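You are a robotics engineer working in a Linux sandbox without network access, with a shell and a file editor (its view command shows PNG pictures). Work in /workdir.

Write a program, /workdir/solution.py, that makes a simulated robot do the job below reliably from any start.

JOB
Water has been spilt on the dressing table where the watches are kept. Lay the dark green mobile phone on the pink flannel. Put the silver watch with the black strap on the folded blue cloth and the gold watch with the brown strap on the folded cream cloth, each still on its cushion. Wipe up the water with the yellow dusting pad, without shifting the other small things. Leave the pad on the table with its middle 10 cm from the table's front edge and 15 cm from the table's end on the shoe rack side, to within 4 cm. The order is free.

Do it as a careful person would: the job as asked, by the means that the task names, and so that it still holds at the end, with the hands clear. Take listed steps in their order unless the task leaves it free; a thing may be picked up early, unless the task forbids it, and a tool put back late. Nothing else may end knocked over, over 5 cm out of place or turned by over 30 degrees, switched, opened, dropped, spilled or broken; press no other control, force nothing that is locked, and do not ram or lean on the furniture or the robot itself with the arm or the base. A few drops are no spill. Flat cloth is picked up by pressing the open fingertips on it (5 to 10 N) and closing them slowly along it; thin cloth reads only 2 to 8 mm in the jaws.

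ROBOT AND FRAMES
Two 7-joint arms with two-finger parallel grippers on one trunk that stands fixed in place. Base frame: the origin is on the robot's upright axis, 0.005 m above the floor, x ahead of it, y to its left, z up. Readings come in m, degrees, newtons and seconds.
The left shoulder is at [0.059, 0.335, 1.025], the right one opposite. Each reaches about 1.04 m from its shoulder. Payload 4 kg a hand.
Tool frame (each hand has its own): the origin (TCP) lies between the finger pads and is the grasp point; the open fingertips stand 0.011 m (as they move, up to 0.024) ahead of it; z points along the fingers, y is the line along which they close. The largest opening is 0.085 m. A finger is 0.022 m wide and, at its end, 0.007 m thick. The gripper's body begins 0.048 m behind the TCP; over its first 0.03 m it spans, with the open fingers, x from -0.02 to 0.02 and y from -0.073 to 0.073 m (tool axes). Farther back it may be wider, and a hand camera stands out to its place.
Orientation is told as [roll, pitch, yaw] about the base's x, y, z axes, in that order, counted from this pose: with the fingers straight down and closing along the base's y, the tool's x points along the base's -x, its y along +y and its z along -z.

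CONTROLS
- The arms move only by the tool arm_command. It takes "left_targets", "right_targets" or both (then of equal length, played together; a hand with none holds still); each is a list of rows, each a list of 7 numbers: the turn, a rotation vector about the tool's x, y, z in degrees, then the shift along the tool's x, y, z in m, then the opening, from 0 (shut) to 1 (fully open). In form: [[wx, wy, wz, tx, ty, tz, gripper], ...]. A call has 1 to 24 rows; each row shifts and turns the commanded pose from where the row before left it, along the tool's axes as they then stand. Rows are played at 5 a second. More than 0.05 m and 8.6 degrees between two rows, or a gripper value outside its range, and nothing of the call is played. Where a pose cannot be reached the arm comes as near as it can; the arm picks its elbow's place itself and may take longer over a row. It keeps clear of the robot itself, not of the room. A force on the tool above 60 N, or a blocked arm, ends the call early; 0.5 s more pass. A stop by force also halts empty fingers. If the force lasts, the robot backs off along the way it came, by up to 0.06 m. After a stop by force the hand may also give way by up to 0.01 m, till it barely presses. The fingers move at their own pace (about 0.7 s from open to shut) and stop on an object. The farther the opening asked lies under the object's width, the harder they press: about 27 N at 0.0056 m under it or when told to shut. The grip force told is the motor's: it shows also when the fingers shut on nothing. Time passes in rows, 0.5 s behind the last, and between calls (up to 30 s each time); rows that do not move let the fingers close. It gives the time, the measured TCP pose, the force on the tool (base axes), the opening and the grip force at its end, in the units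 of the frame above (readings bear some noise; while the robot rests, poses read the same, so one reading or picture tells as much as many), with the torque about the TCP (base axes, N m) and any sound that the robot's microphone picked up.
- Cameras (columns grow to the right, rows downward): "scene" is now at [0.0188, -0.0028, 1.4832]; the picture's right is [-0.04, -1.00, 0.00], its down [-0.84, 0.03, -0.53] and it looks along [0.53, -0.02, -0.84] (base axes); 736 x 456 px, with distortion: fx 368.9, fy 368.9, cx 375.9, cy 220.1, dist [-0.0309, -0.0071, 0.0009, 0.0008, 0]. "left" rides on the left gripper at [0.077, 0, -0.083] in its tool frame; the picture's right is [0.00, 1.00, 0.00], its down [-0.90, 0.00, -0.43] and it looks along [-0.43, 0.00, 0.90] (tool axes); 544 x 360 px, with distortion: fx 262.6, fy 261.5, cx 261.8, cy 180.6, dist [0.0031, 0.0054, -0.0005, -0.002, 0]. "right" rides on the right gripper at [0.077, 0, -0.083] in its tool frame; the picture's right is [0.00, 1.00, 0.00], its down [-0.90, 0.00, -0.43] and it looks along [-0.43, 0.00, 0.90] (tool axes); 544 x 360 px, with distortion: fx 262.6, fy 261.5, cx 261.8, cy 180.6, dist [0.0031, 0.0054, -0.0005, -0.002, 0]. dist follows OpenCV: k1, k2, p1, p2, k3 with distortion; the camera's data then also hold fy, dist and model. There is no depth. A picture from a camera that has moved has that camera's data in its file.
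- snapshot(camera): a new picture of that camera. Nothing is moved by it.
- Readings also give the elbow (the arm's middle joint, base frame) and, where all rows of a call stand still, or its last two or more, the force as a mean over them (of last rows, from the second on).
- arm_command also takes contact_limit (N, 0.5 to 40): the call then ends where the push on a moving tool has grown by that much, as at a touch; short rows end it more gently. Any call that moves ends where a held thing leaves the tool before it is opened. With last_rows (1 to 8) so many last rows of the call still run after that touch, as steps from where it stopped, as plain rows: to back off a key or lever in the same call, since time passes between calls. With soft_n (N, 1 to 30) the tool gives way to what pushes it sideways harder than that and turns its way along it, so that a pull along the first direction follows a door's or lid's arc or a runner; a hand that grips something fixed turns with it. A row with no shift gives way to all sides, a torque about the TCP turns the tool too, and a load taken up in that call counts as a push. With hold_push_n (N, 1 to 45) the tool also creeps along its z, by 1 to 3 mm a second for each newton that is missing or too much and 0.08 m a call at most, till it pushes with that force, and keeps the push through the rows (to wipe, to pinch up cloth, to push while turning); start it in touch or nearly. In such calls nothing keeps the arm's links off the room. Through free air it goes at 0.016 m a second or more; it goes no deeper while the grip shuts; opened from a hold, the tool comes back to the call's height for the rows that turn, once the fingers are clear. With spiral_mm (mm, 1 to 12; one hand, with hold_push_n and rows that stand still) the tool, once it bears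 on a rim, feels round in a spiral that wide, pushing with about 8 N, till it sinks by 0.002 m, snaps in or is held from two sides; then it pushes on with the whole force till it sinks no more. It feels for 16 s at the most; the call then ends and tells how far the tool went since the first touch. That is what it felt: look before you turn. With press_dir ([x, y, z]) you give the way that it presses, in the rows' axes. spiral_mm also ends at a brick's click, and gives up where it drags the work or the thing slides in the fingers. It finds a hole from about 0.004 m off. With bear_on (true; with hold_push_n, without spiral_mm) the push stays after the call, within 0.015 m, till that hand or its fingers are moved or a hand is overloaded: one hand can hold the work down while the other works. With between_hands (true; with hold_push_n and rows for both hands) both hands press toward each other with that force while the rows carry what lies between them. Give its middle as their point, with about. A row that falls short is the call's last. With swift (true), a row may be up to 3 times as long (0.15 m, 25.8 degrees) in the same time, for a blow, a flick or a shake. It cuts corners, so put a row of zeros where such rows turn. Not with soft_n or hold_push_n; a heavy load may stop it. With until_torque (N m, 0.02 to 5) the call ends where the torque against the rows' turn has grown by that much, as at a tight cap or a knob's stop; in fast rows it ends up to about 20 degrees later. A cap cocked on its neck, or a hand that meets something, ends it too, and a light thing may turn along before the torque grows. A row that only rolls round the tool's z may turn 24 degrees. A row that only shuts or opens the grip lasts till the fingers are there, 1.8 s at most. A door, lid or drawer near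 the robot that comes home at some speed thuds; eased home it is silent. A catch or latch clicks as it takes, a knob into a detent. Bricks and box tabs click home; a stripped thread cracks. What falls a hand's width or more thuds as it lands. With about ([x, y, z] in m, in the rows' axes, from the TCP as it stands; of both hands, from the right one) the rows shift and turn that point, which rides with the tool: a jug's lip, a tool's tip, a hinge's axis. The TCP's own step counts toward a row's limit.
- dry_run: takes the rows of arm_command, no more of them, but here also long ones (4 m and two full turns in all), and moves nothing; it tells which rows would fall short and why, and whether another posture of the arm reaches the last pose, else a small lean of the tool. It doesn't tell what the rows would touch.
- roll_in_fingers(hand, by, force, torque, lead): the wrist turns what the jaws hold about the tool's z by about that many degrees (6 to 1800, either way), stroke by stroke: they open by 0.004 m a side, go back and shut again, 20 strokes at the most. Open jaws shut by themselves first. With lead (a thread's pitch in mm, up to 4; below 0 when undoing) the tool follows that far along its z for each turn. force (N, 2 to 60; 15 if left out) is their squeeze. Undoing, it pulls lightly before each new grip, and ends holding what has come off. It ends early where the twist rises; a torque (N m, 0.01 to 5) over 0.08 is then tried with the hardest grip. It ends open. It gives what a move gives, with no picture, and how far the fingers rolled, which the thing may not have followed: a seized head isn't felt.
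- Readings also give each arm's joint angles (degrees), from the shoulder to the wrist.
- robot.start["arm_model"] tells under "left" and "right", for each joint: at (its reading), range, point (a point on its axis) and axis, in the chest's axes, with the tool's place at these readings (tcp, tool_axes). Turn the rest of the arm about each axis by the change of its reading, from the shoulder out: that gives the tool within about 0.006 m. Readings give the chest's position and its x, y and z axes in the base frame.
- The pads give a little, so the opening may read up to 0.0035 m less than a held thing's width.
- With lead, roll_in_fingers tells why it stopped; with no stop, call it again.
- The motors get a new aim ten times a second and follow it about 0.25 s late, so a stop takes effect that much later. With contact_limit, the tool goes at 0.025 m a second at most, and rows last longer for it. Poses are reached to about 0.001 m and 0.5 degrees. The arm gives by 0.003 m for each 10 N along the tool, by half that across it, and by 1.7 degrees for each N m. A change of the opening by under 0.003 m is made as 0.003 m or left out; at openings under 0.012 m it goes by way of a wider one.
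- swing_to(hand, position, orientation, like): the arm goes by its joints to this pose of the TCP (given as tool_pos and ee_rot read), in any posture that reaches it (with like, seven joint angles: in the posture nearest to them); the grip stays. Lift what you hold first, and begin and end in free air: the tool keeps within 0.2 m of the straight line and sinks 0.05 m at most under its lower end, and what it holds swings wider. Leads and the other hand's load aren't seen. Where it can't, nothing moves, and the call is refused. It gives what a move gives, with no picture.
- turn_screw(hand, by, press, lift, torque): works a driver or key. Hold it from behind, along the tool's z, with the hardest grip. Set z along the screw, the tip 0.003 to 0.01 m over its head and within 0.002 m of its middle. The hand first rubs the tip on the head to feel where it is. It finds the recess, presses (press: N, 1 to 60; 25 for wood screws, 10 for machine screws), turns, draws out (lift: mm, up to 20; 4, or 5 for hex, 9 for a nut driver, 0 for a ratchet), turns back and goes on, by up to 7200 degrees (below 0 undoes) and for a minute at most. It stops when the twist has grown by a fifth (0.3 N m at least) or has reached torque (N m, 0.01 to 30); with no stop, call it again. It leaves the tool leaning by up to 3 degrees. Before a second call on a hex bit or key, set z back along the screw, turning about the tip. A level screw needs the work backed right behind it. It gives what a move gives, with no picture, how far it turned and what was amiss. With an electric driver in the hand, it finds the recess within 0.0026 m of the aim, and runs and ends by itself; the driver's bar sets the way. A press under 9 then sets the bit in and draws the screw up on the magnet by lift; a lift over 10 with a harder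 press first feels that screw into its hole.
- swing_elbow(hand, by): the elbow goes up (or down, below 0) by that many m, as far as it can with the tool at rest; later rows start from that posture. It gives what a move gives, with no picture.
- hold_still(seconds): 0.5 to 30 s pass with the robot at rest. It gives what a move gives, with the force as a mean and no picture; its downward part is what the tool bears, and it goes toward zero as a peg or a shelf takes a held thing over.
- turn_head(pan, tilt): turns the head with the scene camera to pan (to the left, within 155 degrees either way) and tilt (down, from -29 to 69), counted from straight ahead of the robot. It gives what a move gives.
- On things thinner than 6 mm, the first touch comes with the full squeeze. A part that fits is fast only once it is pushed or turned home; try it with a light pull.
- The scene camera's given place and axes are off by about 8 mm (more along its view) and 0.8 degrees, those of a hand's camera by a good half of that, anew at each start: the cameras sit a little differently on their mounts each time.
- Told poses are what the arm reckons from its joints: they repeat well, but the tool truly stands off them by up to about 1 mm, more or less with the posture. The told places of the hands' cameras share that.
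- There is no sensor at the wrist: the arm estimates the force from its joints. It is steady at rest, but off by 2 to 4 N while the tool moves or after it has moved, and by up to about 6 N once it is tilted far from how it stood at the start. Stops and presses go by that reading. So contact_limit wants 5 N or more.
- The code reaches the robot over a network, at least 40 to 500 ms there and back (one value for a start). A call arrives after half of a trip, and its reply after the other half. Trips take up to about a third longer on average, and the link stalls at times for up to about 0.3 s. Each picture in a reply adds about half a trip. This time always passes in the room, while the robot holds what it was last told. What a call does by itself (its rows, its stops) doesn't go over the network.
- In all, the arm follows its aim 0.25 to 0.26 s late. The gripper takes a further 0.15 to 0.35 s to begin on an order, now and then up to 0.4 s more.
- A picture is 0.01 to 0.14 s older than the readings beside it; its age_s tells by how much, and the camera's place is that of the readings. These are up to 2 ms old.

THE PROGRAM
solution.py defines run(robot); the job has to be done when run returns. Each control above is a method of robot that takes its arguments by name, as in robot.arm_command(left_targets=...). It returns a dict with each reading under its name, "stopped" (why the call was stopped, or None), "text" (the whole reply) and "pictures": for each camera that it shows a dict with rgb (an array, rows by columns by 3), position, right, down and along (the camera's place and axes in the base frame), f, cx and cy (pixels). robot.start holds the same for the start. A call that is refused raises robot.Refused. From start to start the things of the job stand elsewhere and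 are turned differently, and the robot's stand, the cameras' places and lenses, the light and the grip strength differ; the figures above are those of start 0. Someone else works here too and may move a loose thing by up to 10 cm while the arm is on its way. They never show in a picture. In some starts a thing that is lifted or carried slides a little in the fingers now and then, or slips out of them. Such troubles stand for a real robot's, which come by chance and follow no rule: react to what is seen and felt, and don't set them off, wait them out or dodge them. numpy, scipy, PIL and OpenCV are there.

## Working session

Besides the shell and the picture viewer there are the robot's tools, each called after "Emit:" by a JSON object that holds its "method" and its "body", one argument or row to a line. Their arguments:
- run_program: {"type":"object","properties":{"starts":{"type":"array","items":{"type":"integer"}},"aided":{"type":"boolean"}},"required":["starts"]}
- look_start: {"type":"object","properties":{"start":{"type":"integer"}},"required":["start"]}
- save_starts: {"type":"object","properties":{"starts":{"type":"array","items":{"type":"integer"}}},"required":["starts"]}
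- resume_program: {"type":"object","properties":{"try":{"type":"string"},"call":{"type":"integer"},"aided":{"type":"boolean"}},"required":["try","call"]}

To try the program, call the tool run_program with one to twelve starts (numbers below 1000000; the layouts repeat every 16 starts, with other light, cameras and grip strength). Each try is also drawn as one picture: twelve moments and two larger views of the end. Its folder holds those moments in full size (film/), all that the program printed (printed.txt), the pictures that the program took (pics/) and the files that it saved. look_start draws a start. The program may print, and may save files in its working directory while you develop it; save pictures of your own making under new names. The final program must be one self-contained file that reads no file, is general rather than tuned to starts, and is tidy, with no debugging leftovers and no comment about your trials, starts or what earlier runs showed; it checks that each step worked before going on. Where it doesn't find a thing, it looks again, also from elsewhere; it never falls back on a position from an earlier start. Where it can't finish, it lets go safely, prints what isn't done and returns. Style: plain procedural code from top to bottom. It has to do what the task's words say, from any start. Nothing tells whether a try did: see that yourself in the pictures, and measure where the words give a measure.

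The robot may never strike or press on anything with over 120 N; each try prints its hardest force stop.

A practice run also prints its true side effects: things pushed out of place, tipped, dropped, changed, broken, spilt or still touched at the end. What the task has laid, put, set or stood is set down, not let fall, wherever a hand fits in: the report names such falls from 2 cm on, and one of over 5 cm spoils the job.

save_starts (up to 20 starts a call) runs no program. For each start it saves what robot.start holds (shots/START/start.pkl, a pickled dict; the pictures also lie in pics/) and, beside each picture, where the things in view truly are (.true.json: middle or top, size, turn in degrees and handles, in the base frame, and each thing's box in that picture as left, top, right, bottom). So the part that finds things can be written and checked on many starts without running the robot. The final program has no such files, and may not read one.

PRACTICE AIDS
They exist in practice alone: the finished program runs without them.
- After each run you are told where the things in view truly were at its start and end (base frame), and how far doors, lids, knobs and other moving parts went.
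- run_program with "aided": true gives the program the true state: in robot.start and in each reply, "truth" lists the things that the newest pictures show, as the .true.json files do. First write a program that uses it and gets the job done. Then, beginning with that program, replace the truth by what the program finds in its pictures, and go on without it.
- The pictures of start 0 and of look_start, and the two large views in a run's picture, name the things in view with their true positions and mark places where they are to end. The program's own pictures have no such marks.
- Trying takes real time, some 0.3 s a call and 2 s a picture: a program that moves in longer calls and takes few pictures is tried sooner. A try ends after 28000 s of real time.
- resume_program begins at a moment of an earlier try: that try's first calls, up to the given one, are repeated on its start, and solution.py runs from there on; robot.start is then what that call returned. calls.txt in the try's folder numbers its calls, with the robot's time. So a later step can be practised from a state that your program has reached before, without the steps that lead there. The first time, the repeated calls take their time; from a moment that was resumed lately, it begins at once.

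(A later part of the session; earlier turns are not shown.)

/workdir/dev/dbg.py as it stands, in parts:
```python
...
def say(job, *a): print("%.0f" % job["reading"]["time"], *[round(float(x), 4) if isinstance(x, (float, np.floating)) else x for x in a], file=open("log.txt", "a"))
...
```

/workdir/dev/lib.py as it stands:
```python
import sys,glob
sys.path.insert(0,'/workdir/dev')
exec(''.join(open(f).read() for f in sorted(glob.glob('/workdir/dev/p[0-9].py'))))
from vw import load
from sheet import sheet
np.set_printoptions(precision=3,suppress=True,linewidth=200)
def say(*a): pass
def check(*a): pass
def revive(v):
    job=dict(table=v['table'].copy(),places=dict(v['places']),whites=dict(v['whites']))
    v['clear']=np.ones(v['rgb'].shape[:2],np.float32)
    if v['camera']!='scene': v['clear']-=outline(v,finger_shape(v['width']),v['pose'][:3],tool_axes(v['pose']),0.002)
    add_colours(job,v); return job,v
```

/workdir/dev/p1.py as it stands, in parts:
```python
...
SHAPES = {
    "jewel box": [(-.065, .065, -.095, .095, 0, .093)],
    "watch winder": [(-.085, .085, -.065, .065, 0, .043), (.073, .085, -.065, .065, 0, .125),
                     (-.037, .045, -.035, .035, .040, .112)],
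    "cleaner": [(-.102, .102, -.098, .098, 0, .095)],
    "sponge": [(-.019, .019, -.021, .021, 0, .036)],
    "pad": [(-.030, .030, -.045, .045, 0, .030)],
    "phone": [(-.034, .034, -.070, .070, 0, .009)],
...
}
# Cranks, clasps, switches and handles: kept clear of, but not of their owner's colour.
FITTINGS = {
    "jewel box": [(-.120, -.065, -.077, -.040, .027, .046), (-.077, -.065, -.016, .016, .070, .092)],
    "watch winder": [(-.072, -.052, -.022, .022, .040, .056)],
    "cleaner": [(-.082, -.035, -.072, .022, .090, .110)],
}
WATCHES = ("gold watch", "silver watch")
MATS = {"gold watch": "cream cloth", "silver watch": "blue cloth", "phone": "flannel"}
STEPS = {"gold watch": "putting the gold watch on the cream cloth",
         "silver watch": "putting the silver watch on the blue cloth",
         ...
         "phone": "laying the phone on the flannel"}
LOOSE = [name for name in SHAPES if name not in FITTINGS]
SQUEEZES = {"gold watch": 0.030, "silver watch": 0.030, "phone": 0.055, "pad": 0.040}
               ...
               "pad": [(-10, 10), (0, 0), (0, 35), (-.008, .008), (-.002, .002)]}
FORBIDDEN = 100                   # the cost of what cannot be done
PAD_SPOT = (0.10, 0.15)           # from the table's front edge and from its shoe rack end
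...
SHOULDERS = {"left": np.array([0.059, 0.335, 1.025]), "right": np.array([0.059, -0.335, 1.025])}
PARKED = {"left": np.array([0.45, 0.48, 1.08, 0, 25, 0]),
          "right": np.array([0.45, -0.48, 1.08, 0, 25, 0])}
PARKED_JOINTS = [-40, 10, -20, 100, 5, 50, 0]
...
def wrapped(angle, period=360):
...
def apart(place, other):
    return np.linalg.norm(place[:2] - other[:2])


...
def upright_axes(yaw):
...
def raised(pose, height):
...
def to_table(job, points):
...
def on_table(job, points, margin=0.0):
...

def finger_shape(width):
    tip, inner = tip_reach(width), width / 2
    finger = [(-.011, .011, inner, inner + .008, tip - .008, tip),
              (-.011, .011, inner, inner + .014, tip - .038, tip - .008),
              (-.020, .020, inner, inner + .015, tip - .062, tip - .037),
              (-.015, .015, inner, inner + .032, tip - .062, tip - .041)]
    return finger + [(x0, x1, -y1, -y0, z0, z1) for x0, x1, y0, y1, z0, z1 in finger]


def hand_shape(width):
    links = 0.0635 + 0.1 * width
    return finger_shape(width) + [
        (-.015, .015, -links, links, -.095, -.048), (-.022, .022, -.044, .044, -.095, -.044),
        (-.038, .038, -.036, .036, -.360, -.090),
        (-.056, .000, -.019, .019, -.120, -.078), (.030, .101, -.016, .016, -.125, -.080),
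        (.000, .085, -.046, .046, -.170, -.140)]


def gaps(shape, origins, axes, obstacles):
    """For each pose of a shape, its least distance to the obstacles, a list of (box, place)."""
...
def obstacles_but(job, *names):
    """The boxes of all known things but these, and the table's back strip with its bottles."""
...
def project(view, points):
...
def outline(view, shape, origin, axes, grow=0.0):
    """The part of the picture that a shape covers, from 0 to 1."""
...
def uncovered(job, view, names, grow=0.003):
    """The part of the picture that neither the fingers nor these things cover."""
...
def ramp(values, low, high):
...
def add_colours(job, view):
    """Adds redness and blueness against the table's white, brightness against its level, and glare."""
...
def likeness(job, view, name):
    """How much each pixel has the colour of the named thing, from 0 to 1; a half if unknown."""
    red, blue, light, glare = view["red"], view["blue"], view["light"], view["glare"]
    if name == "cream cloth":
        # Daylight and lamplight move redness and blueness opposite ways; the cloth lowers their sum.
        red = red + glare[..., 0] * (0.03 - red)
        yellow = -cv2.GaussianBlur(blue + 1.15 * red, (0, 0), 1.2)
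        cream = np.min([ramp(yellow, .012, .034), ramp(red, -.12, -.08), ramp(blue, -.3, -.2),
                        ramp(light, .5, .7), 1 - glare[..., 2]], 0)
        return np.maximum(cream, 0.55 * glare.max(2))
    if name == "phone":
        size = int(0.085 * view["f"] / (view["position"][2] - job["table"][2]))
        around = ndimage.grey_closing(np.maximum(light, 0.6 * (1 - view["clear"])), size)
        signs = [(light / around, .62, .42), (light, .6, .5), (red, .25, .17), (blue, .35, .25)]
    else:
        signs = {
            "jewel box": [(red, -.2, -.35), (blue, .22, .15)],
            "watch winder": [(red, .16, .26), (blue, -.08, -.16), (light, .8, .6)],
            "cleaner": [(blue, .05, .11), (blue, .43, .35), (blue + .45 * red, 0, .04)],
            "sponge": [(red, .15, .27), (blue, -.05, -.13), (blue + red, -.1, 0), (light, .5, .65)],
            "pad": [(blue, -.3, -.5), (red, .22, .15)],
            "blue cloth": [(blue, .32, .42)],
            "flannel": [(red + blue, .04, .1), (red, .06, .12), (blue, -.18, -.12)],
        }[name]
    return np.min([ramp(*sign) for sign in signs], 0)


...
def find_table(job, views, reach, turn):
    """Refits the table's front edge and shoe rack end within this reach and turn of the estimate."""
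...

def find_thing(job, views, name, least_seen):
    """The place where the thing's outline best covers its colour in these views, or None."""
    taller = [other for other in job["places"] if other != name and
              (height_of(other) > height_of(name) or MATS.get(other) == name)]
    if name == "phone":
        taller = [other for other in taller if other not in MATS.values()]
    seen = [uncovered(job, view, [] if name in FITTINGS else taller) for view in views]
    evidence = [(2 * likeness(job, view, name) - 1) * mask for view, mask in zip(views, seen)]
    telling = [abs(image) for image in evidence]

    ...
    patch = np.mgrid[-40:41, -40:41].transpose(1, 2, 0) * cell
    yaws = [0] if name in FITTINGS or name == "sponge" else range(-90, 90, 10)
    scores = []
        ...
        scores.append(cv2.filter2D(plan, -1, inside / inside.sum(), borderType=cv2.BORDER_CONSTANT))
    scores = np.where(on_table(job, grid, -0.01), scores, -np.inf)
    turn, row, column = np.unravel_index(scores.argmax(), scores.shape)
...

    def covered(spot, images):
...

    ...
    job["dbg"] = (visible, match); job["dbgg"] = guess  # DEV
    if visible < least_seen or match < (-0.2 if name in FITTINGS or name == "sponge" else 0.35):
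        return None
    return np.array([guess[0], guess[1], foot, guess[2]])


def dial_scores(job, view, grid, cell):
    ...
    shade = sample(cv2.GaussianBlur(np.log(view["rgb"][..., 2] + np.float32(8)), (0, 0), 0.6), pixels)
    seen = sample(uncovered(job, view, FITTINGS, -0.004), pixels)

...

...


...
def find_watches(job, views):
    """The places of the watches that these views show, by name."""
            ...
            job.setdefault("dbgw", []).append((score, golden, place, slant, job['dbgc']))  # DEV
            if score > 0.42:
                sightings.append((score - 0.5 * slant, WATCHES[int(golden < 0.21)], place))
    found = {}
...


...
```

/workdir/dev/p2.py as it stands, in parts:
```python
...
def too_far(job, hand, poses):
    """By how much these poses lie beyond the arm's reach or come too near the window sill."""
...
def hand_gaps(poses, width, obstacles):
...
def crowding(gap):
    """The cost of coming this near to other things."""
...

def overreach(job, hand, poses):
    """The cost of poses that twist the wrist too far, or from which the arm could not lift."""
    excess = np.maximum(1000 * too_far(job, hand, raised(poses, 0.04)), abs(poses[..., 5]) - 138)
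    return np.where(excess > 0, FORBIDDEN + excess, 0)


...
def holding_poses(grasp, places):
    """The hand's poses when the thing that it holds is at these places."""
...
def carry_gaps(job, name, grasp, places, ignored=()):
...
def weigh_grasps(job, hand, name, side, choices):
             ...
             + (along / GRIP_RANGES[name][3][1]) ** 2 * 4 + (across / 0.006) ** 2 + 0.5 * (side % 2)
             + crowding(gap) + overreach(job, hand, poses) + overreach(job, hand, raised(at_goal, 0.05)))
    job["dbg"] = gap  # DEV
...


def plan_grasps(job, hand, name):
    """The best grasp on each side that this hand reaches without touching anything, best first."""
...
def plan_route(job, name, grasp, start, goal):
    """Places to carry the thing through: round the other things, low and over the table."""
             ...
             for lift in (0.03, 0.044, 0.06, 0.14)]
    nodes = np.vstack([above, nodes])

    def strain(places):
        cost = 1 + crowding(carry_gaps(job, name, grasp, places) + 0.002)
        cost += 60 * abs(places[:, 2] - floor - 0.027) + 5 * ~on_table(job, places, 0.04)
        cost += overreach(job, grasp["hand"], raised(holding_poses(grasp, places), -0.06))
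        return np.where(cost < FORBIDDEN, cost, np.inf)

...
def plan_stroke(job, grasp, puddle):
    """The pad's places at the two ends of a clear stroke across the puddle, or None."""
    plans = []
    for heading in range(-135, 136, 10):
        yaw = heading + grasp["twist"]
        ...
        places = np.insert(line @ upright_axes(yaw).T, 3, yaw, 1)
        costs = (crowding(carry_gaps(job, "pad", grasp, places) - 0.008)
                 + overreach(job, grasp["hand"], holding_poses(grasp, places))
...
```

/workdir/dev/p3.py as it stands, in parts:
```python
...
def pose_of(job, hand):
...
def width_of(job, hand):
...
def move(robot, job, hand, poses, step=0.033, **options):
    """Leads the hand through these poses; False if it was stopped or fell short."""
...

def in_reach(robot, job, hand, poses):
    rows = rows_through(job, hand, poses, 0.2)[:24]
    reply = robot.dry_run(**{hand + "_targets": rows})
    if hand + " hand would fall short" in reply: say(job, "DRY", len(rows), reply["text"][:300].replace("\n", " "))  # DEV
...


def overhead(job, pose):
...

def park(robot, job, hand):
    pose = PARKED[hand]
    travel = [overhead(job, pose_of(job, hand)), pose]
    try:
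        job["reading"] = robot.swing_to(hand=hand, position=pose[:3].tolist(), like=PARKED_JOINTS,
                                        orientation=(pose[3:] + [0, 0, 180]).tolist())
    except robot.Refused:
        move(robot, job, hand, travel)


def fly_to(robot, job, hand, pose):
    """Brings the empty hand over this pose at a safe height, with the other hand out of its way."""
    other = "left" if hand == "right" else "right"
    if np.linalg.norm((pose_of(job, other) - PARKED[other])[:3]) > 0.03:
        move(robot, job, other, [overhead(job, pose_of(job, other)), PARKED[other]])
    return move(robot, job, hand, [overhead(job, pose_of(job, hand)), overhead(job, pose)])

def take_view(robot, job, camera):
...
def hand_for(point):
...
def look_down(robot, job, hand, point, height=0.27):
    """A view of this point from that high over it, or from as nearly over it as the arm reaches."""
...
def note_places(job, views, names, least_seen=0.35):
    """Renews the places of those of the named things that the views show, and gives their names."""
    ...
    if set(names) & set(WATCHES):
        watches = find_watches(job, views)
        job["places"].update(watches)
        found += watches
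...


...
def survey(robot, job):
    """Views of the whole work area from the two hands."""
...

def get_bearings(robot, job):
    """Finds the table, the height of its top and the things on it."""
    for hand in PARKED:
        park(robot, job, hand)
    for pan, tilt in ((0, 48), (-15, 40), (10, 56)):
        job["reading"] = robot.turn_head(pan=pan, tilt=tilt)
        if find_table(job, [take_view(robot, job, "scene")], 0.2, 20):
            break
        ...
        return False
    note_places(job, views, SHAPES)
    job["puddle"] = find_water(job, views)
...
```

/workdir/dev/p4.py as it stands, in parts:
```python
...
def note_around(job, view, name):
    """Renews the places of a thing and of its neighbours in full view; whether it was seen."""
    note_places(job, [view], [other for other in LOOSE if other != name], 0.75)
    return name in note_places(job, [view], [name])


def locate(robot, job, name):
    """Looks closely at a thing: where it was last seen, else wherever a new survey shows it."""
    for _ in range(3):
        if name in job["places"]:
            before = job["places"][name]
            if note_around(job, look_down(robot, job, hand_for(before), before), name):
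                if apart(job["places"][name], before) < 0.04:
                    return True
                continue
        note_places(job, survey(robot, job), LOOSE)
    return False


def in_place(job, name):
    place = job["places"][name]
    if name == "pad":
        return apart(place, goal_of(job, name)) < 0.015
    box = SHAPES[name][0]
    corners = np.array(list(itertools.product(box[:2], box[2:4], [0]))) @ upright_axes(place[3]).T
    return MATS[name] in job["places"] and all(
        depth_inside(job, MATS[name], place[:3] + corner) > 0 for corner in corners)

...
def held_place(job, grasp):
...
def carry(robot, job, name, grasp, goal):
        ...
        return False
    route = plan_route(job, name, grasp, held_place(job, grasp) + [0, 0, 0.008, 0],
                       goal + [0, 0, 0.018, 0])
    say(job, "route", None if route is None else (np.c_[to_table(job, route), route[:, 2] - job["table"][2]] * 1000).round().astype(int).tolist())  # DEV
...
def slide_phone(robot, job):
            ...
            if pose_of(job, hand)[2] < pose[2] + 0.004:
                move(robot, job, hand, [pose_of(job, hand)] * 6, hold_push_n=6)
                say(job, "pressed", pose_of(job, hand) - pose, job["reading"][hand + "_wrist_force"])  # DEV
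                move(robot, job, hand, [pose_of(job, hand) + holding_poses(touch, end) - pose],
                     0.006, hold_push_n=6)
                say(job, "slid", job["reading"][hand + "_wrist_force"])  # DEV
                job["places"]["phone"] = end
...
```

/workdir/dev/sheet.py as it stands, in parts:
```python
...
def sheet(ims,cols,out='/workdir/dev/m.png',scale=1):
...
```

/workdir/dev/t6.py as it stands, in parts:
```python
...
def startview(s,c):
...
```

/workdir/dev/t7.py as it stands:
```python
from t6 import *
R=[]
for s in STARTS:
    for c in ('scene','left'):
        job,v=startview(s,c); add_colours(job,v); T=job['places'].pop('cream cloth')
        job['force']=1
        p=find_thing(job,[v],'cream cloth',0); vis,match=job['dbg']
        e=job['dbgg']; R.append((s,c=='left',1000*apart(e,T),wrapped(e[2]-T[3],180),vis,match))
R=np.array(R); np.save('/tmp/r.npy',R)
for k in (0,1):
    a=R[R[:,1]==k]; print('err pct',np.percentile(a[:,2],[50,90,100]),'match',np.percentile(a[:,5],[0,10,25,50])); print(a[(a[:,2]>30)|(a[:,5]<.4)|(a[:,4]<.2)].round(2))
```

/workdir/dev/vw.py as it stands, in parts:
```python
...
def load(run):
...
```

```bash
cd /workdir/dev && cat > t8.py <<'E'
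from t6 import *
ims=[]
def show(job,v,n,p,r=70,k=2):
    c=project(v,p[:3]).astype(int); L=np.uint8(255*likeness(job,v,n)); o=outline(v,SHAPES[n],p[:3],upright_axes(p[3]))>.5
    e=o&~ndimage.binary_erosion(o)
    for im in (v['rgb'].copy(),np.dstack([L]*3)):
        im[e]=(255,0,0); im=np.pad(im,((r,r),(r,r),(0,0)))[c[1]:c[1]+2*r,c[0]:c[0]+2*r]; ims.append(cv2.resize(im,(200,200),interpolation=cv2.INTER_LINEAR))
if __name__=='__main__':
  for s in (40,66,71):
    job,v=startview(s,'scene'); add_colours(job,v); T=job['places'].pop('cream cloth'); find_thing(job,[v],'cream cloth',0); g=job['dbgg']; show(job,v,'cream cloth',np.array([g[0],g[1],T[2],g[2]]),80)
  for r,i in (('11_14',13),('10',30),('12_8',32),('12_8',30),('12_9',3),('12_9',6)):
    job,v=revive(load(r)[i]); p=find_thing(job,[v],'sponge',0); show(job,v,'sponge',p,50)
  sheet(ims,6)
E
python3 t8.py
```

```text
Traceback (most recent call last):
  File "/workdir/dev/t8.py", line 12, in <module>
    job,v=revive(load(r)[i]); p=find_thing(job,[v],'sponge',0); show(job,v,'sponge',p,50)
                                                                ~~~~^^^^^^^^^^^^^^^^^^^^^
  File "/workdir/dev/t8.py", line 7, in show
    im[e]=(255,0,0); im=np.pad(im,((r,r),(r,r),(0,0)))[c[1]:c[1]+2*r,c[0]:c[0]+2*r]; ims.append(cv2.resize(im,(200,200),interpolation=cv2.INTER_LINEAR))
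                                                                                                ~~~~~~~~~~^^^^^^^^^^^^^^^^^^^^^^^^^^^^^^^^^^^^^^^^^^^^^
cv2.error: OpenCV(4.12.0) /io/opencv/modules/imgproc/src/resize.cpp:4208: error: (-215:Assertion failed) !ssize.empty() in function 'resize'
```

View /workdir/dev/m.png

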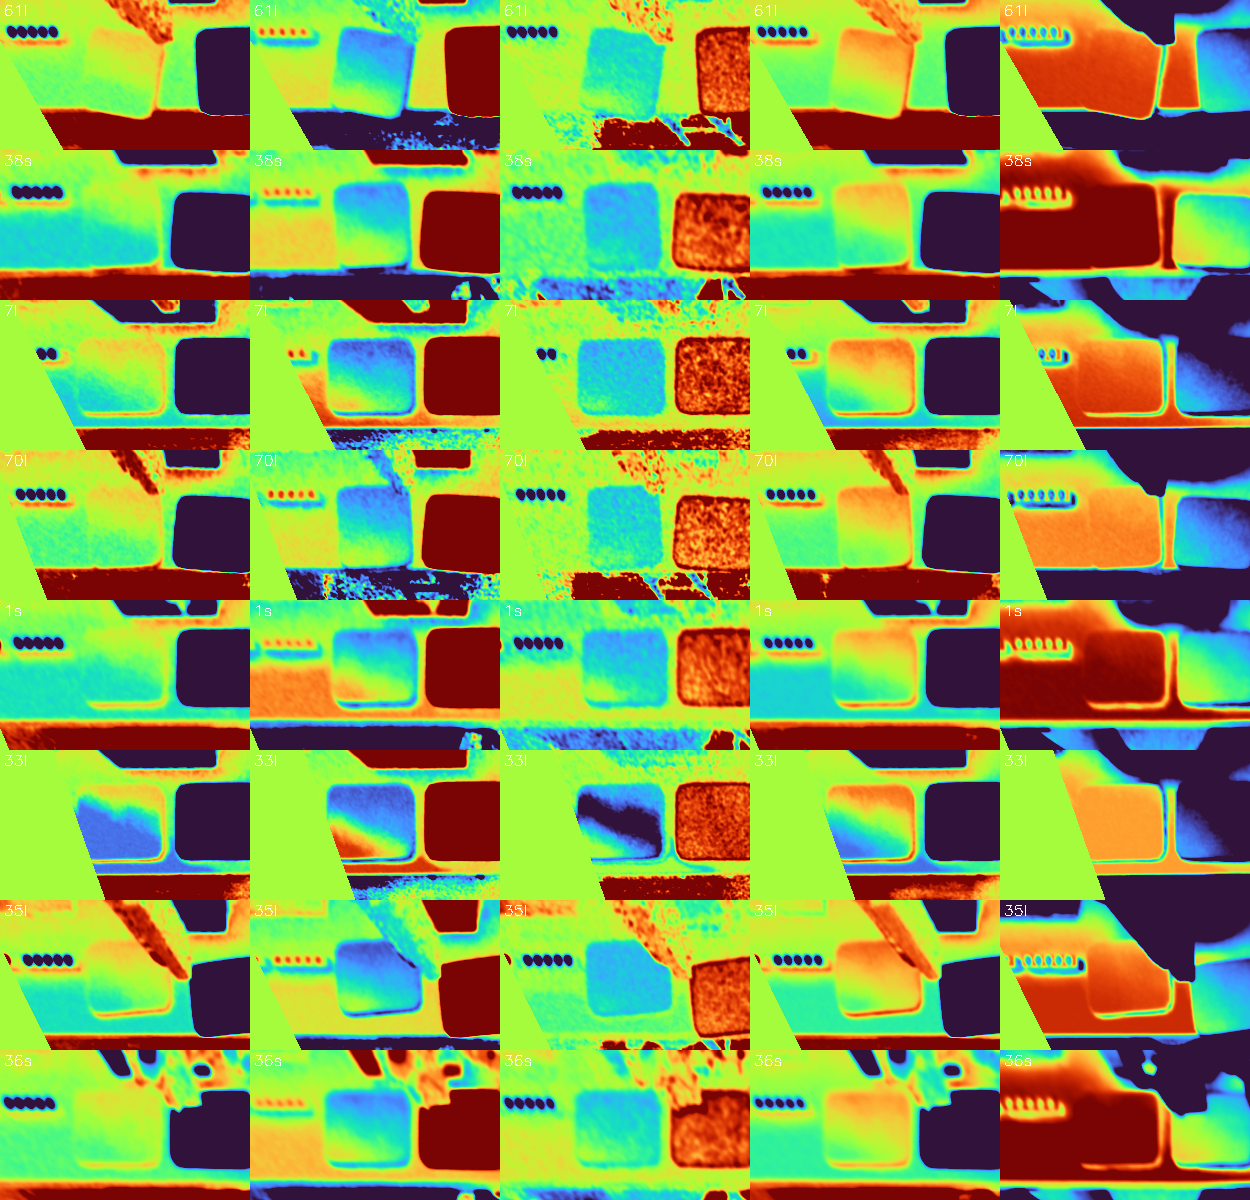

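```bash
cd /workdir/dev && sed -i "s/p=find_thing(job,\[v\],'sponge',0); show/p=find_thing(job,[v],'sponge',0.15); p is None or show/; s/('12_8',32),('12_8',30)/('12_8',32),('12_2',6)/" t8.py && python3 t8.py && echo ok
```

```text
ok
```

View /workdir/dev/m.png

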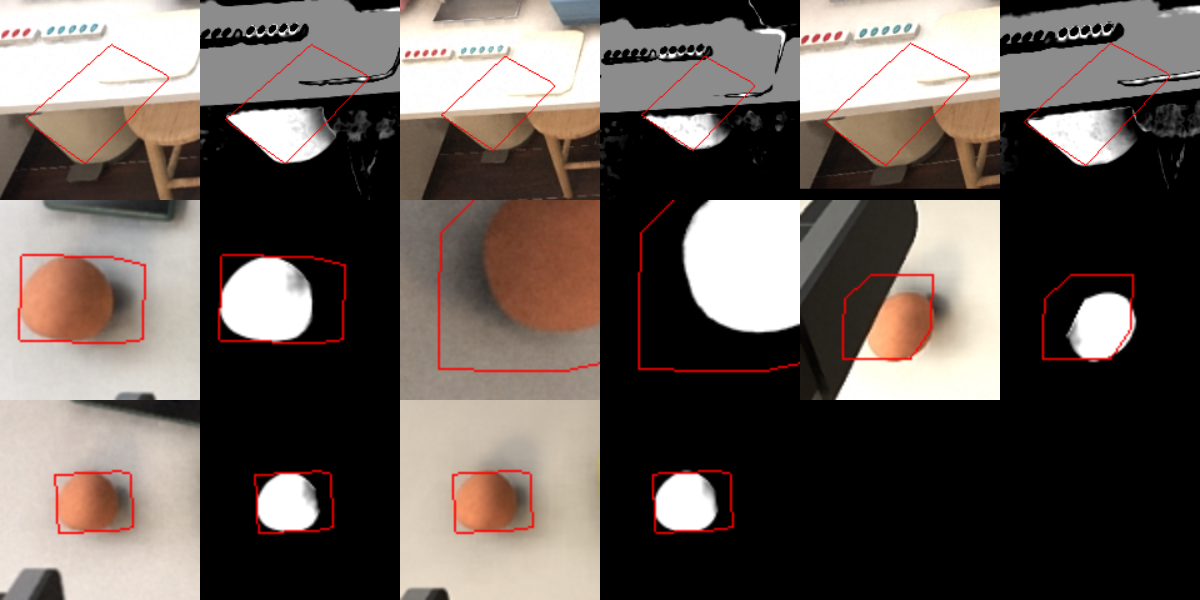

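```bash
cd /workdir/dev && python3 - <<'E'
s=open('p1.py').read()
s=s.replace('ramp(light, .5, .7), 1 - glare','ramp(light, .7, .85), 1 - glare')
s=s.replace('''    "sponge": [(-.019, .019, -.021, .021, 0, .036)],
''','''    "sponge": [(-.0135, .0135, -.0135, .0135, .004, .031)],
''')
s=s.replace('''# Cranks, clasps, switches and handles: kept clear of, but not of their owner's colour.''','''# Cranks, clasps, switches, handles and bulges: kept clear of, but not matched in pictures.''')
s=s.replace('''    "cleaner": [(-.082, -.035, -.072, .022, .090, .110)],
}
''','''    "cleaner": [(-.082, -.035, -.072, .022, .090, .110)],
    "sponge": [(-.020, .020, -.021, .021, 0, .037)],
}
FIXED = ("jewel box", "watch winder", "cleaner")
''')
s=s.replace('LOOSE = [name for name in SHAPES if name not in FITTINGS]','LOOSE = [name for name in SHAPES if name not in FIXED]')
s=s.replace('[] if name in FITTINGS else taller','[] if name in FIXED else taller')
s=s.replace('yaws = [0] if name in FITTINGS or name == "sponge" else','yaws = [0] if name in FITTINGS else')
s=s.replace('''(-0.2 if name in FITTINGS or name == "sponge" else 0.35):
        return None
''','''(-0.2 if name in FIXED else 0.35):
        return None
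    known = job["places"].get(name) if name in MATS.values() else None
    if known is not None:
        if covered(guess, evidence) - covered(known[[0, 1, 3]], evidence) < 0.15 * covered(guess, seen):
            return known
''')
s=s.replace('uncovered(job, view, FITTINGS, -0.004)','uncovered(job, view, FIXED, -0.004)')
s=s.replace('scores = np.where(on_table(job, grid, -0.01), scores, -np.inf)','scores = np.where(on_table(job, grid, 0.3 * box[1]), scores, -np.inf)')
open('p1.py','w').write(s)
E
grep -n FITTINGS p?.py; sed -i 's/(a\[:,4\]<.2)/(a[:,4]<.0)/' t7.py; python3 t7.py; python3 t9.py "sponge,flannel,phone,pad,blue cloth"
```

```text
p1.py:33:FITTINGS = {
p1.py:173:            found += [(box, place) for box in SHAPES[name] + FITTINGS.get(name, [])]
p1.py:227:            shape = SHAPES[name] + FITTINGS.get(name, [])
p1.py:370:    yaws = [0] if name in FITTINGS else range(-90, 90, 10)
err pct [14.102 30.428 81.968] match [0.365 0.594 0.692 0.791]
[[  4.     0.    30.24   0.89   0.34   0.83]
 [  5.     0.    10.07  -2.73   0.14   0.38]
 [  7.     0.    43.62  89.17   0.14   0.82]
 [ 33.     0.    32.68   0.41   0.32   0.93]
 [ 48.     0.    33.21   0.61   0.13   0.74]
 [ 49.     0.    81.97  72.91   0.5    0.49]
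 [ 52.     0.    14.19  -4.41   0.13   0.37]
 [ 61.     0.    49.62 -87.24   0.1    0.88]
 [ 64.     0.    30.61   2.99   0.92   0.7 ]]
err pct [  7.59   25.894 270.829] match [0.628 0.781 0.835 0.893]
[[  4.     1.   157.45  88.54   0.02   0.96]
 [ 36.     1.   270.83 -27.84   0.01   0.63]
 [ 37.     1.    47.2  -24.07   0.55   0.73]
 [ 45.     1.    43.87  89.67   0.06   0.98]
 [ 61.     1.    41.5   -8.77   0.24   0.87]]
sponge 171 68 [ 2.142  4.311 13.231] full view: [ 2.073  3.902 13.231]
[[ 2.   23.    1.   13.23  1.    0.38]
 [ 2.   13.    1.    8.91  1.    0.91]
 [ 5.   39.    1.    4.81  0.49  0.9 ]
 [ 5.   44.    1.    4.65  0.71  0.9 ]]
flannel 212 49 [   3.587  724.129 1026.742] full view: [2.465 4.514 5.686]
[[   4.     10.      1.   1026.74    0.23    1.  ]
 [   1.     10.      1.    931.43    0.27    0.8 ]
 [   2.      8.      1.    818.58    0.35    0.4 ]
 [   4.      8.      1.    805.1     0.26    0.83]]
phone 212 121 [  2.819  10.915 904.147] full view: [2.206 4.082 7.807]
[[  3.    33.     1.   904.15   0.15   0.95]
 [  4.    30.     1.   903.98   0.25   0.58]
 [  3.     9.     1.   619.27   0.27   0.68]
 [  3.     8.     1.   569.44   0.33   0.99]]
missed [[ 5.   12.    0.    0.99  0.92  0.23]
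 [ 5.   18.    0.    0.95  0.93  0.25]
 [ 5.   24.    0.    1.72  0.92  0.24]]
pad 212 55 [1.54  4.341 5.322] full view: [1.338 4.305 5.283]
[[ 0.   43.    1.    5.32  0.29  0.99]
 [ 2.   13.    1.    5.28  0.97  0.93]
 [ 0.   42.    1.    4.67  0.93  0.89]
 [ 5.   15.    1.    4.62  0.98  0.88]]
blue cloth 212 77 [ 2.289  5.493 16.172] full view: [2.193 3.789 5.506]
[[ 1.   15.    1.   16.17  0.2   0.92]
 [ 1.   12.    1.   16.05  0.21  0.92]
 [ 3.   10.    1.   15.2   0.27  0.87]
 [ 1.   25.    1.   14.26  0.24  0.93]]
```

```bash
cd /workdir/dev && cat > t10.py <<'E'
from t8 import *
for r,i,n in (('12_9',12,'phone'),('12_9',6,'phone'),('11_14',23,'sponge'),('11_14',8,'flannel'),('12_2',8,'phone'),('12_8',10,'flannel')):
    job,v=revive(load(r)[i]); find_thing(job,[v],n,0.15); g=job['dbgg']; print(job['dbg']); show(job,v,n,np.array([g[0],g[1],job['table'][2],g[2]]),110)
sheet(ims,6)
E
sed -i 's/c=project(v,p\[:3\]).astype(int);/c=np.clip(project(v,p[:3]).astype(int),0,[543,359]);/' t8.py; python3 t10.py
```

```text
(np.float32(0.922821), np.float32(0.22617815))
(np.float32(0.9141907), np.float32(0.22419795))
(np.float32(0.9972958), np.float32(0.38165492))
(np.float32(0.34737813), np.float32(0.40326926))
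(np.float32(0.3266595), np.float32(0.98847556))
(np.float32(0.23287684), np.float32(0.99721485))
```

View /workdir/dev/m.png

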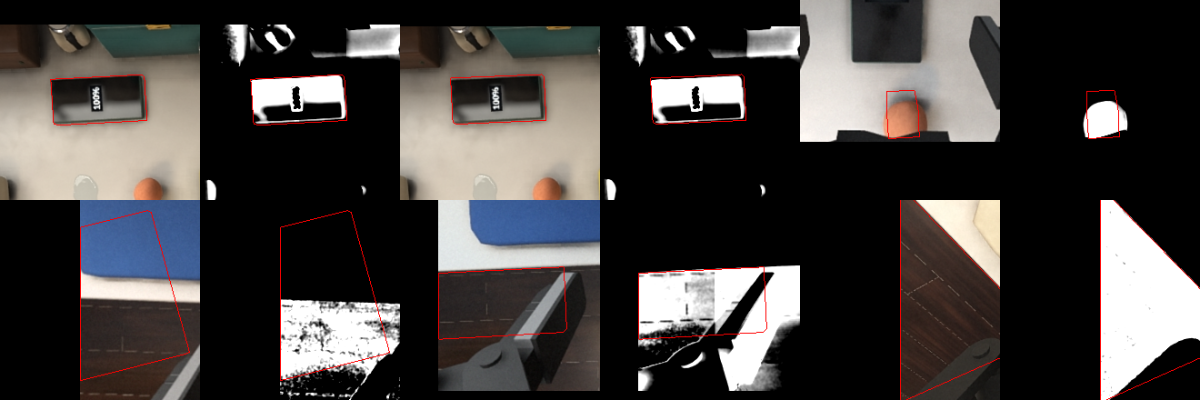

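```bash
cd /workdir/dev && python3 - <<'E'
s=open('p1.py').read()
s=s.replace('''    if visible < least_seen or match < (-0.2 if name in FIXED else 0.35):
        return None
''','''    least_match = -0.2 if name in FIXED else 0.1 if name == "phone" else 0.35
    if visible < least_seen or match < least_match or not on_table(job, guess):
        return None
''')
s=s.replace('''def finger_shape(width):
    tip, inner''','''def gripper_shape(width):
    tip, inner''')
s=s.replace('''    return finger + [(x0, x1, -y1, -y0, z0, z1) for x0, x1, y0, y1, z0, z1 in finger]
''','''    palm = [(-.022, .022, -.044, .044, -.095, -.044)]
    return finger + [(x0, x1, -y1, -y0, z0, z1) for x0, x1, y0, y1, z0, z1 in finger] + palm
''')
s=s.replace('''    return finger_shape(width) + [
        (-.015, .015, -links, links, -.095, -.048), (-.022, .022, -.044, .044, -.095, -.044),
        (-.038, .038, -.036, .036, -.360, -.090),
''','''    return gripper_shape(width) + [
        (-.015, .015, -links, links, -.095, -.048), (-.038, .038, -.036, .036, -.360, -.090),
''')
open('p1.py','w').write(s)
E
sed -i 's/finger_shape/gripper_shape/g' p3.py lib.py t6.py
cat > t10.py <<'E'
from t8 import *
for r,i in (('11_14',23),('12_9',6),('12_8',10)):
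    job,v=revive(load(r)[i]); o=v['clear']>.5; im=v['rgb'].copy(); im[o&~ndimage.binary_erosion(o,border_value=1)]=(255,0,0); ims.append(im)
sheet(ims,3,scale=.7)
E
python3 t10.py; python3 t9.py "flannel,phone"; sed -n 1,400p ../runs/012_start14/log.txt | grep -n -E "route|gold" | head -12 | cut -c1-200
```

```text
flannel 212 41 [2.964 7.427 8.853] full view: [2.465 4.514 5.686]
[[ 2.   14.    1.    8.85  0.2   1.  ]
 [ 0.   36.    1.    8.31  0.2   1.  ]
 [ 2.   22.    1.    7.68  0.28  0.99]
 [ 2.   28.    1.    7.46  0.39  0.99]]
phone 212 120 [   2.673    9.079 1062.821] full view: [2.103 4.705 8.903]
[[   1.     36.      1.   1062.82    0.46    0.23]
 [   3.     39.      1.   1059.17    0.66    0.24]
 [   3.     25.      1.   1056.88    0.69    0.28]
 [   2.     13.      1.     82.92    0.38    0.93]]
7:59 v6 jewe@[370 362]/-2 watc@[380 640]/-2 clea@[309 919]/-2 spon[5 2]/-2 pad[ 2 -3]/-1 phon[ 2 -4]/-1 blue[1 1]/0 crea[1 1]/0 flan[ 2 -4]/81 silv[1 0]/-1 gold[ 1 -1]/-1
8:73 v7 gold[0 0]/-1
9:73 v7 gold[0 0]/-1
10:73 gold watch grasp [ -20.  -24. -128.] (3, array([ 12., -20., -24.,  -1.,  -7.]), 7) 15.6 [  0.631   0.398   0.772 110.284]
11:86 v8 gold[ 0 -1]/1
12:86 v8 gold[ 0 -1]/1
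13:90 v9 gold[0 0]/3
14:90 v9 gold[0 0]/3
15:97 gold watch shut 0.0589 29.6 [-0.3, -0.4, 4.2]
16:97 route None
18:99 gold watch down 0.0058 0.0589 [-1.8, -0.2, 0.3]
19:109 v10 gold[0 0]/-1
```

View /workdir/dev/m.png

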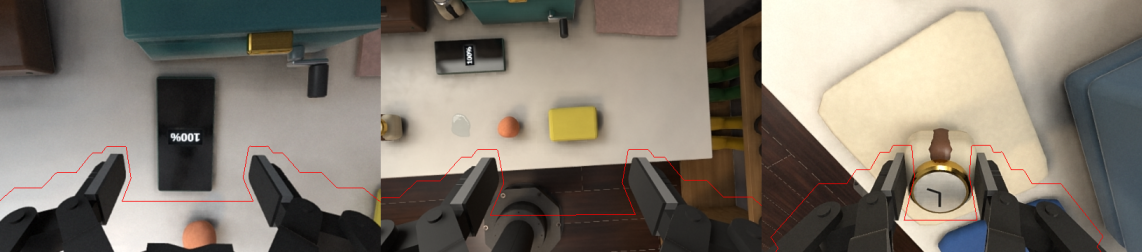

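```bash
cd /workdir/dev && sed -i 's/palm = \[(-.022, .022, -.044, .044, -.095, -.044)\]/palm = [(-.021, .021, -.044, .044, -.095, -.047)]/' p1.py && sed -n 19,32p ../runs/012_start14/log.txt | cut -c1-200; cat > t10.py <<'E'
from t8 import *
V=load('12_14'); job,v=revive(V[8]); G=plan_grasps(job,'left','gold watch'); g=G[0]; print([(x['dbg'],x['cost']) for x in G])
print({k:(to_table(job,p)*1000).round().tolist() for k,p in job['places'].items()})
p=job['places']['gold watch']
for dy in (0,2,4):
  P=p+np.array([[0,0,h,dy] for h in (0,.008,.03,.044,.06,.1,.14)])
  ob=obstacles_but(job,'gold watch')
  print(dy,hand_gaps(holding_poses(g,P),g['opening'],ob),hand_gaps(holding_poses(g,P),.059,ob),gaps(SHAPES['gold watch'],P[:,:3],upright_axes(P[:,3]),ob),too_far(job,'left',holding_poses(g,P)))
sheet([V[i]['rgb'] for i in (7,9,10)],3,scale=.8)
E
python3 t10.py
```

```text
109 v10 gold[0 0]/-1
109 v10 gold[0 0]/-1
109 gold watch grasp [ -20.  -24. -126.] (3, array([ 10., -20., -24.,   2.,  -4.]), 8) 13.5 [  0.631   0.398   0.772 112.356]
123 v11 gold[ 0 -1]/-1
123 v11 gold[ 0 -1]/-1
127 v12 gold[0 0]/1
127 v12 gold[0 0]/1
133 gold watch shut 0.0595 30.1 [-0.7, 0.3, 4.1]
133 route [[379, 758, 11], [285, 755, 24], [239, 757, 24], [98, 832, 44], [99, 1011, 30]]
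144 v13 crea[3 0]/0
146 touch [  0.627   0.389   0.807 -19.8   -23.8   -49.9  ] [1.2, 0.0, 3.0]
146 gold watch down 0.0054 0.0573 [1.2, 0.0, 3.0]
154 v14 blue[1 1]/0 crea[1 1]/0 gold[0 1]/1
154 v14 gold[0 1]/1
[((3, array([ 12., -20., -24.,  -1.,  -7.]), 7), np.float64(15.6433371840244))]
{'sponge': [90.0, 420.0], 'pad': [88.0, 287.0], 'phone': [202.0, 396.0], 'flannel': [349.0, 138.0], 'jewel box': [370.0, 362.0], 'watch winder': [380.0, 640.0], 'cleaner': [309.0, 919.0], 'blue cloth': [98.0, 821.0], 'cream cloth': [99.0, 1011.0], 'silver watch': [25.0, 624.0], 'gold watch': [382.0, 753.0]}
0 [0.007 0.007 0.007 0.007 0.007 0.022 0.052] [0.009 0.012 0.012 0.012 0.014 0.026 0.057] [0.014 0.014 0.014 0.014 0.017 0.033 0.044] [-0.005 -0.005 -0.003 -0.001  0.001  0.017  0.046]
2 [0.007 0.009 0.009 0.009 0.009 0.022 0.051] [0.009 0.015 0.015 0.015 0.016 0.027 0.057] [0.014 0.014 0.014 0.014 0.017 0.033 0.044] [-0.002 -0.001  0.     0.002  0.004  0.017  0.048]
4 [0.008 0.009 0.012 0.012 0.012 0.023 0.051] [0.009 0.016 0.017 0.017 0.018 0.028 0.056] [0.014 0.014 0.014 0.014 0.017 0.033 0.044] [0.002 0.002 0.004 0.006 0.008 0.017 0.05 ]
```

View /workdir/dev/m.png

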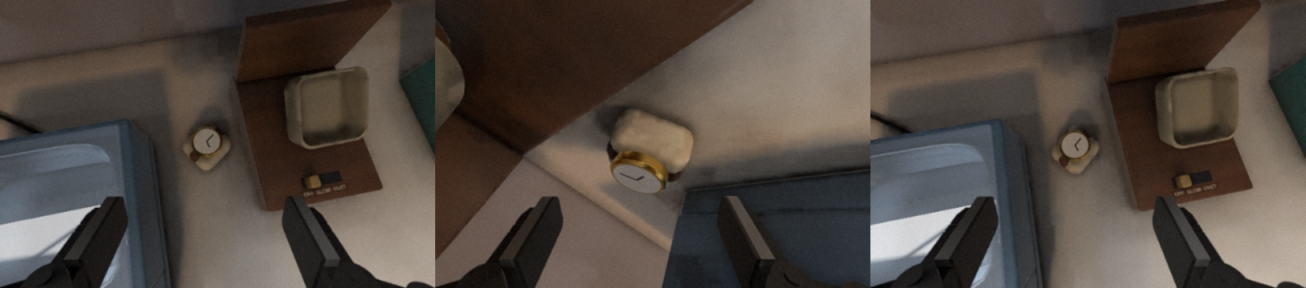

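```bash
cd /workdir/dev && python3 - <<'E'
def sub(f,*pairs):
    s=open(f).read()
    for a,b in pairs:
        assert s.count(a)==1,(f,a,s.count(a))
        s=s.replace(a,b)
    open(f,'w').write(s)
open('ed.py','w').write('''def sub(f,*pairs):
    s=open(f).read()
    for a,b in pairs:
        assert s.count(a)==1,(f,a,s.count(a))
        s=s.replace(a,b)
    open(f,'w').write(s)
''')
sub('p1.py',
('''FORBIDDEN = 100 ''','''FARTHEST_SHIFT = 0.15             # a single view is searched this far round a thing's last place
FORBIDDEN = 100 '''),
('''def find_thing(job, views, name, least_seen):''','''def plausible(job, views, name, points):
    """Whether a sighting at these points can be the named thing."""
    if len(views) > 1 or name not in job["places"]:
        return on_table(job, points)
    return on_table(job, points) & (apart(points, job["places"][name]) < FARTHEST_SHIFT)


def find_thing(job, views, name, least_seen):'''),
('''    return np.linalg.norm(place[:2] - other[:2])''','''    return np.linalg.norm(place[..., :2] - other[:2], axis=-1)'''),
('np.where(on_table(job, grid, 0.3 * box[1]), scores, -np.inf)','np.where(plausible(job, views, name, grid), scores, -np.inf)'),
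('or not on_table(job, guess):','or not plausible(job, views, name, guess):'),
('''            if score > 0.42:
                sightings.append((score - 0.5 * slant, WATCHES[int(golden < 0.21)], place))''','''            name = "gold watch" if golden > 0.21 else "silver watch"
            if score > 0.42 and plausible(job, views, name, place):
                sightings.append((score - 0.5 * slant, name, place))'''),
)
sub('p2.py',
('''def overreach(job, hand, poses):
    """The cost of poses that twist the wrist too far, or from which the arm could not lift."""
    excess = np.maximum(1000 * too_far(job, hand, raised(poses, 0.04)), abs(poses[..., 5]) - 138)
''','''def overreach(job, hand, poses, lift=0.04, slack=0.0):
    """The cost of poses that twist the wrist too far, or from which the arm could not lift."""
    excess = np.maximum(1000 * too_far(job, hand, raised(poses, lift)), abs(poses[..., 5]) - 138)
    excess -= 1000 * slack
'''),
('overreach(job, hand, raised(at_goal, 0.05))','overreach(job, hand, at_goal, 0.09)'),
('''    nodes = np.vstack([above, nodes])

''','''    nodes = np.vstack([above, nodes])
    leeway = max(0, 0.005 - carry_gaps(job, name, grasp, start[None])[0])

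'''),
('crowding(carry_gaps(job, name, grasp, places) + 0.002)','crowding(carry_gaps(job, name, grasp, places) + leeway)'),
('overreach(job, grasp["hand"], raised(holding_poses(grasp, places), -0.06))','overreach(job, grasp["hand"], holding_poses(grasp, places), 0, 0.01)'),
('''    plans = []
    for heading in range(-135, 136, 10):''','''    plans, grasp = [], dict(grasp, opening=SQUEEZES["pad"])
    for heading in range(-135, 136, 10):'''),
('carry_gaps(job, "pad", grasp, places) - 0.008','carry_gaps(job, "pad", grasp, places) - 0.004'),
)
sub('p3.py',
('''def park(robot, job, hand):
    pose = PARKED[hand]
    travel = [overhead(job, pose_of(job, hand)), pose]
    try:
        job["reading"] = robot.swing_to(hand=hand, position=pose[:3].tolist(), like=PARKED_JOINTS,
                                        orientation=(pose[3:] + [0, 0, 180]).tolist())
    except robot.Refused:
        move(robot, job, hand, travel)


def fly_to(robot, job, hand, pose):
    """Brings the empty hand over this pose at a safe height, with the other hand out of its way."""
    other = "left" if hand == "right" else "right"
    if np.linalg.norm((pose_of(job, other) - PARKED[other])[:3]) > 0.03:
        move(robot, job, other, [overhead(job, pose_of(job, other)), PARKED[other]])
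''','''def swing_home(robot, job, hand):
    """Takes the arm through free air to its parking pose, with the joints far from their ends."""
    pose = PARKED[hand]
    try:
        job["reading"] = robot.swing_to(hand=hand, position=pose[:3].tolist(), like=PARKED_JOINTS,
                                        orientation=(pose[3:] + [0, 0, 180]).tolist())
    except robot.Refused:
        say(job, "REFUSED swing", hand)  # DEV
        move(robot, job, hand, [pose])


def park(robot, job, hand):
    if np.linalg.norm((pose_of(job, hand) - PARKED[hand])[:3]) > 0.03:
        if move(robot, job, hand, [overhead(job, pose_of(job, hand)), PARKED[hand]]):
            swing_home(robot, job, hand)


def make_way(robot, job, hand):
    park(robot, job, OTHER_HAND[hand])


def fly_to(robot, job, hand, pose):
    """Brings the empty hand over this pose at a safe height, with the other hand out of its way."""
    make_way(robot, job, hand)
'''),
('''def get_bearings(robot, job):
    """Finds the table, the height of its top and the things on it."""
    for hand in PARKED:
        park(robot, job, hand)
''','''def overview(robot, job):
    """A view from the head, with both hands parked."""
    for hand in PARKED:
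        park(robot, job, hand)
    return take_view(robot, job, "scene")


def get_bearings(robot, job):
    """Finds the table, the height of its top and the things on it."""
    for hand in PARKED:
        swing_home(robot, job, hand)
'''),
('''        if find_table(job, [take_view(robot, job, "scene")], 0.2, 20):''','''        from_head = overview(robot, job)
        if find_table(job, [from_head], 0.2, 20):'''),
('note_places(job, views, SHAPES)','note_places(job, [*views, from_head], SHAPES)'),
('''        watches = find_watches(job, views)
''','''        watches = find_watches(job, [view for view in views if view["camera"] != "scene"])
'''),
('''def in_reach(robot, job, hand, poses):
''','''def in_reach(robot, job, hand, poses):
    make_way(robot, job, hand)
'''),
)
sub('p1.py',('PARKED = {"left"','OTHER_HAND = {"left": "right", "right": "left"}\nPARKED = {"left"'))
sub('p4.py',
('''    note_places(job, [view], [other for other in LOOSE if other != name], 0.75)
    return name in note_places(job, [view], [name])
''','''    found = note_places(job, [view], [other for other in LOOSE if other != name], 0.75)
    return name in (found if name in WATCHES else note_places(job, [view], [name]))
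'''),
('''    """Looks closely at a thing: where it was last seen, else wherever a new survey shows it."""
    for _ in range(3):
        if name in job["places"]:
            before = job["places"][name]
            if note_around(job, look_down(robot, job, hand_for(before), before), name):
                if apart(job["places"][name], before) < 0.04:
                    return True
                continue
        note_places(job, survey(robot, job), LOOSE)
    return False
''','''    """Looks closely at a thing: where it was last seen, else wherever a new survey shows it."""
    for height in (0.27, 0.23, 0.31, 0.27):
        if name in job["places"]:
            before = job["places"][name]
            if note_around(job, look_down(robot, job, hand_for(before), before, height), name):
                if apart(job["places"][name], before) < 0.04:
                    return True
                continue
        if height < 0.25:
            note_places(job, [*survey(robot, job), overview(robot, job)], LOOSE, 0.12)
    return False
'''),
('place[:3] + corner) > 0 for','place[:3] + corner) > -0.003 for'),
('''        place = job["places"][name]
        place[3] = planned[3] + wrapped(place[3] - planned[3], 180)
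        if apart(place, planned) > 0.008 or abs(place[3] - planned[3]) > 12:
            return None
        pose = holding_poses(grasp, place)
''','''        place = job["places"][name]
        if apart(place, planned) > 0.008 or abs(wrapped(place[3] - planned[3], 180)) > 9:
            return None
        place[3] = planned[3]
        pose = holding_poses(grasp, place)
'''),
('''    route = plan_route(job, name, grasp, held_place(job, grasp) + [0, 0, 0.008, 0],
                       goal + [0, 0, 0.018, 0])''','''    route = plan_route(job, name, dict(grasp, opening=width_of(job, hand) + 0.008),
                       held_place(job, grasp) + [0, 0, 0.008, 0], goal + [0, 0, 0.018, 0])'''),
('[pose_of(job, hand)] * 6, hold_push_n=6)','[pose_of(job, hand)] * 6, hold_push_n=14)'),
('0.006, hold_push_n=6)\n                say(job, "slid"','0.008, hold_push_n=14)\n                say(job, "slid"'),
)
sub('p3.py',('note_places(job, [*views, from_head], SHAPES)','note_places(job, [*views, from_head], SHAPES, 0.12)'))
E
sed -n '/^def inspect/,$p' p4.py >/dev/null; grep -n "UNDONE" -B6 ../runs/012_start9/log.txt | head -30 | cut -c1-160
```

```text
88-425 route [[206, 493, 8], [207, 468, 24], [169, 304, 44], [161, 267, 24], [219, 173, 24], [353, 138, 24]]
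89-441 v50 flan[2 2]/-5
90-445 phone down -0.0012 0.0683 [-2.2, -0.2, 2.5]
91-452 v51
92-452 v51 phon[ 2 -2]/0
93-485 v57 spon[1 9]/3 pad[0 1]/5 phon[2 2]/0 blue[-1  2]/0 flan[0 1]/87 silv[0 0]/-1
94:485 UNDONE ['gold watch', 'silver watch', 'water']
--
127-699 SHORT [ 0.216  0.372  0.216  0.3   25.3   87.4  ]
128-704 SHORT [ 0.217  0.37   0.205  0.3   25.8   87.9  ]
129-709 SHORT [ 0.218  0.368  0.195  0.8   25.7   88.4  ]
130-714 SHORT [ 0.219  0.367  0.184  0.8   25.8   88.9  ]
131-722 SHORT [ 0.086  0.145  0.123  0.8   26.8   89.3  ]
132-726 v93 spon[2 5]/3 pad[ 0 -1]/3 blue[-1  2]/-1 silv[0 0]/-1
133:726 UNDONE ['gold watch', 'silver watch', 'water', 'pad', 'phone']
--
158-952 pad down 0.0051 0.042 [-1.4, -1.2, 3.7]
159-980 v125
160-980 v125 pad[ 0 -1]/1
161-984 v126
162-984 v126 phon[ 2 -2]/0
163-1016 v132 spon[3 7]/3 pad[-1  0]/1 phon[2 1]/1 blue[-1  2]/-1 flan[1 1]/88 silv[0 0]/-1
164:1016 UNDONE ['gold watch', 'silver watch']
```

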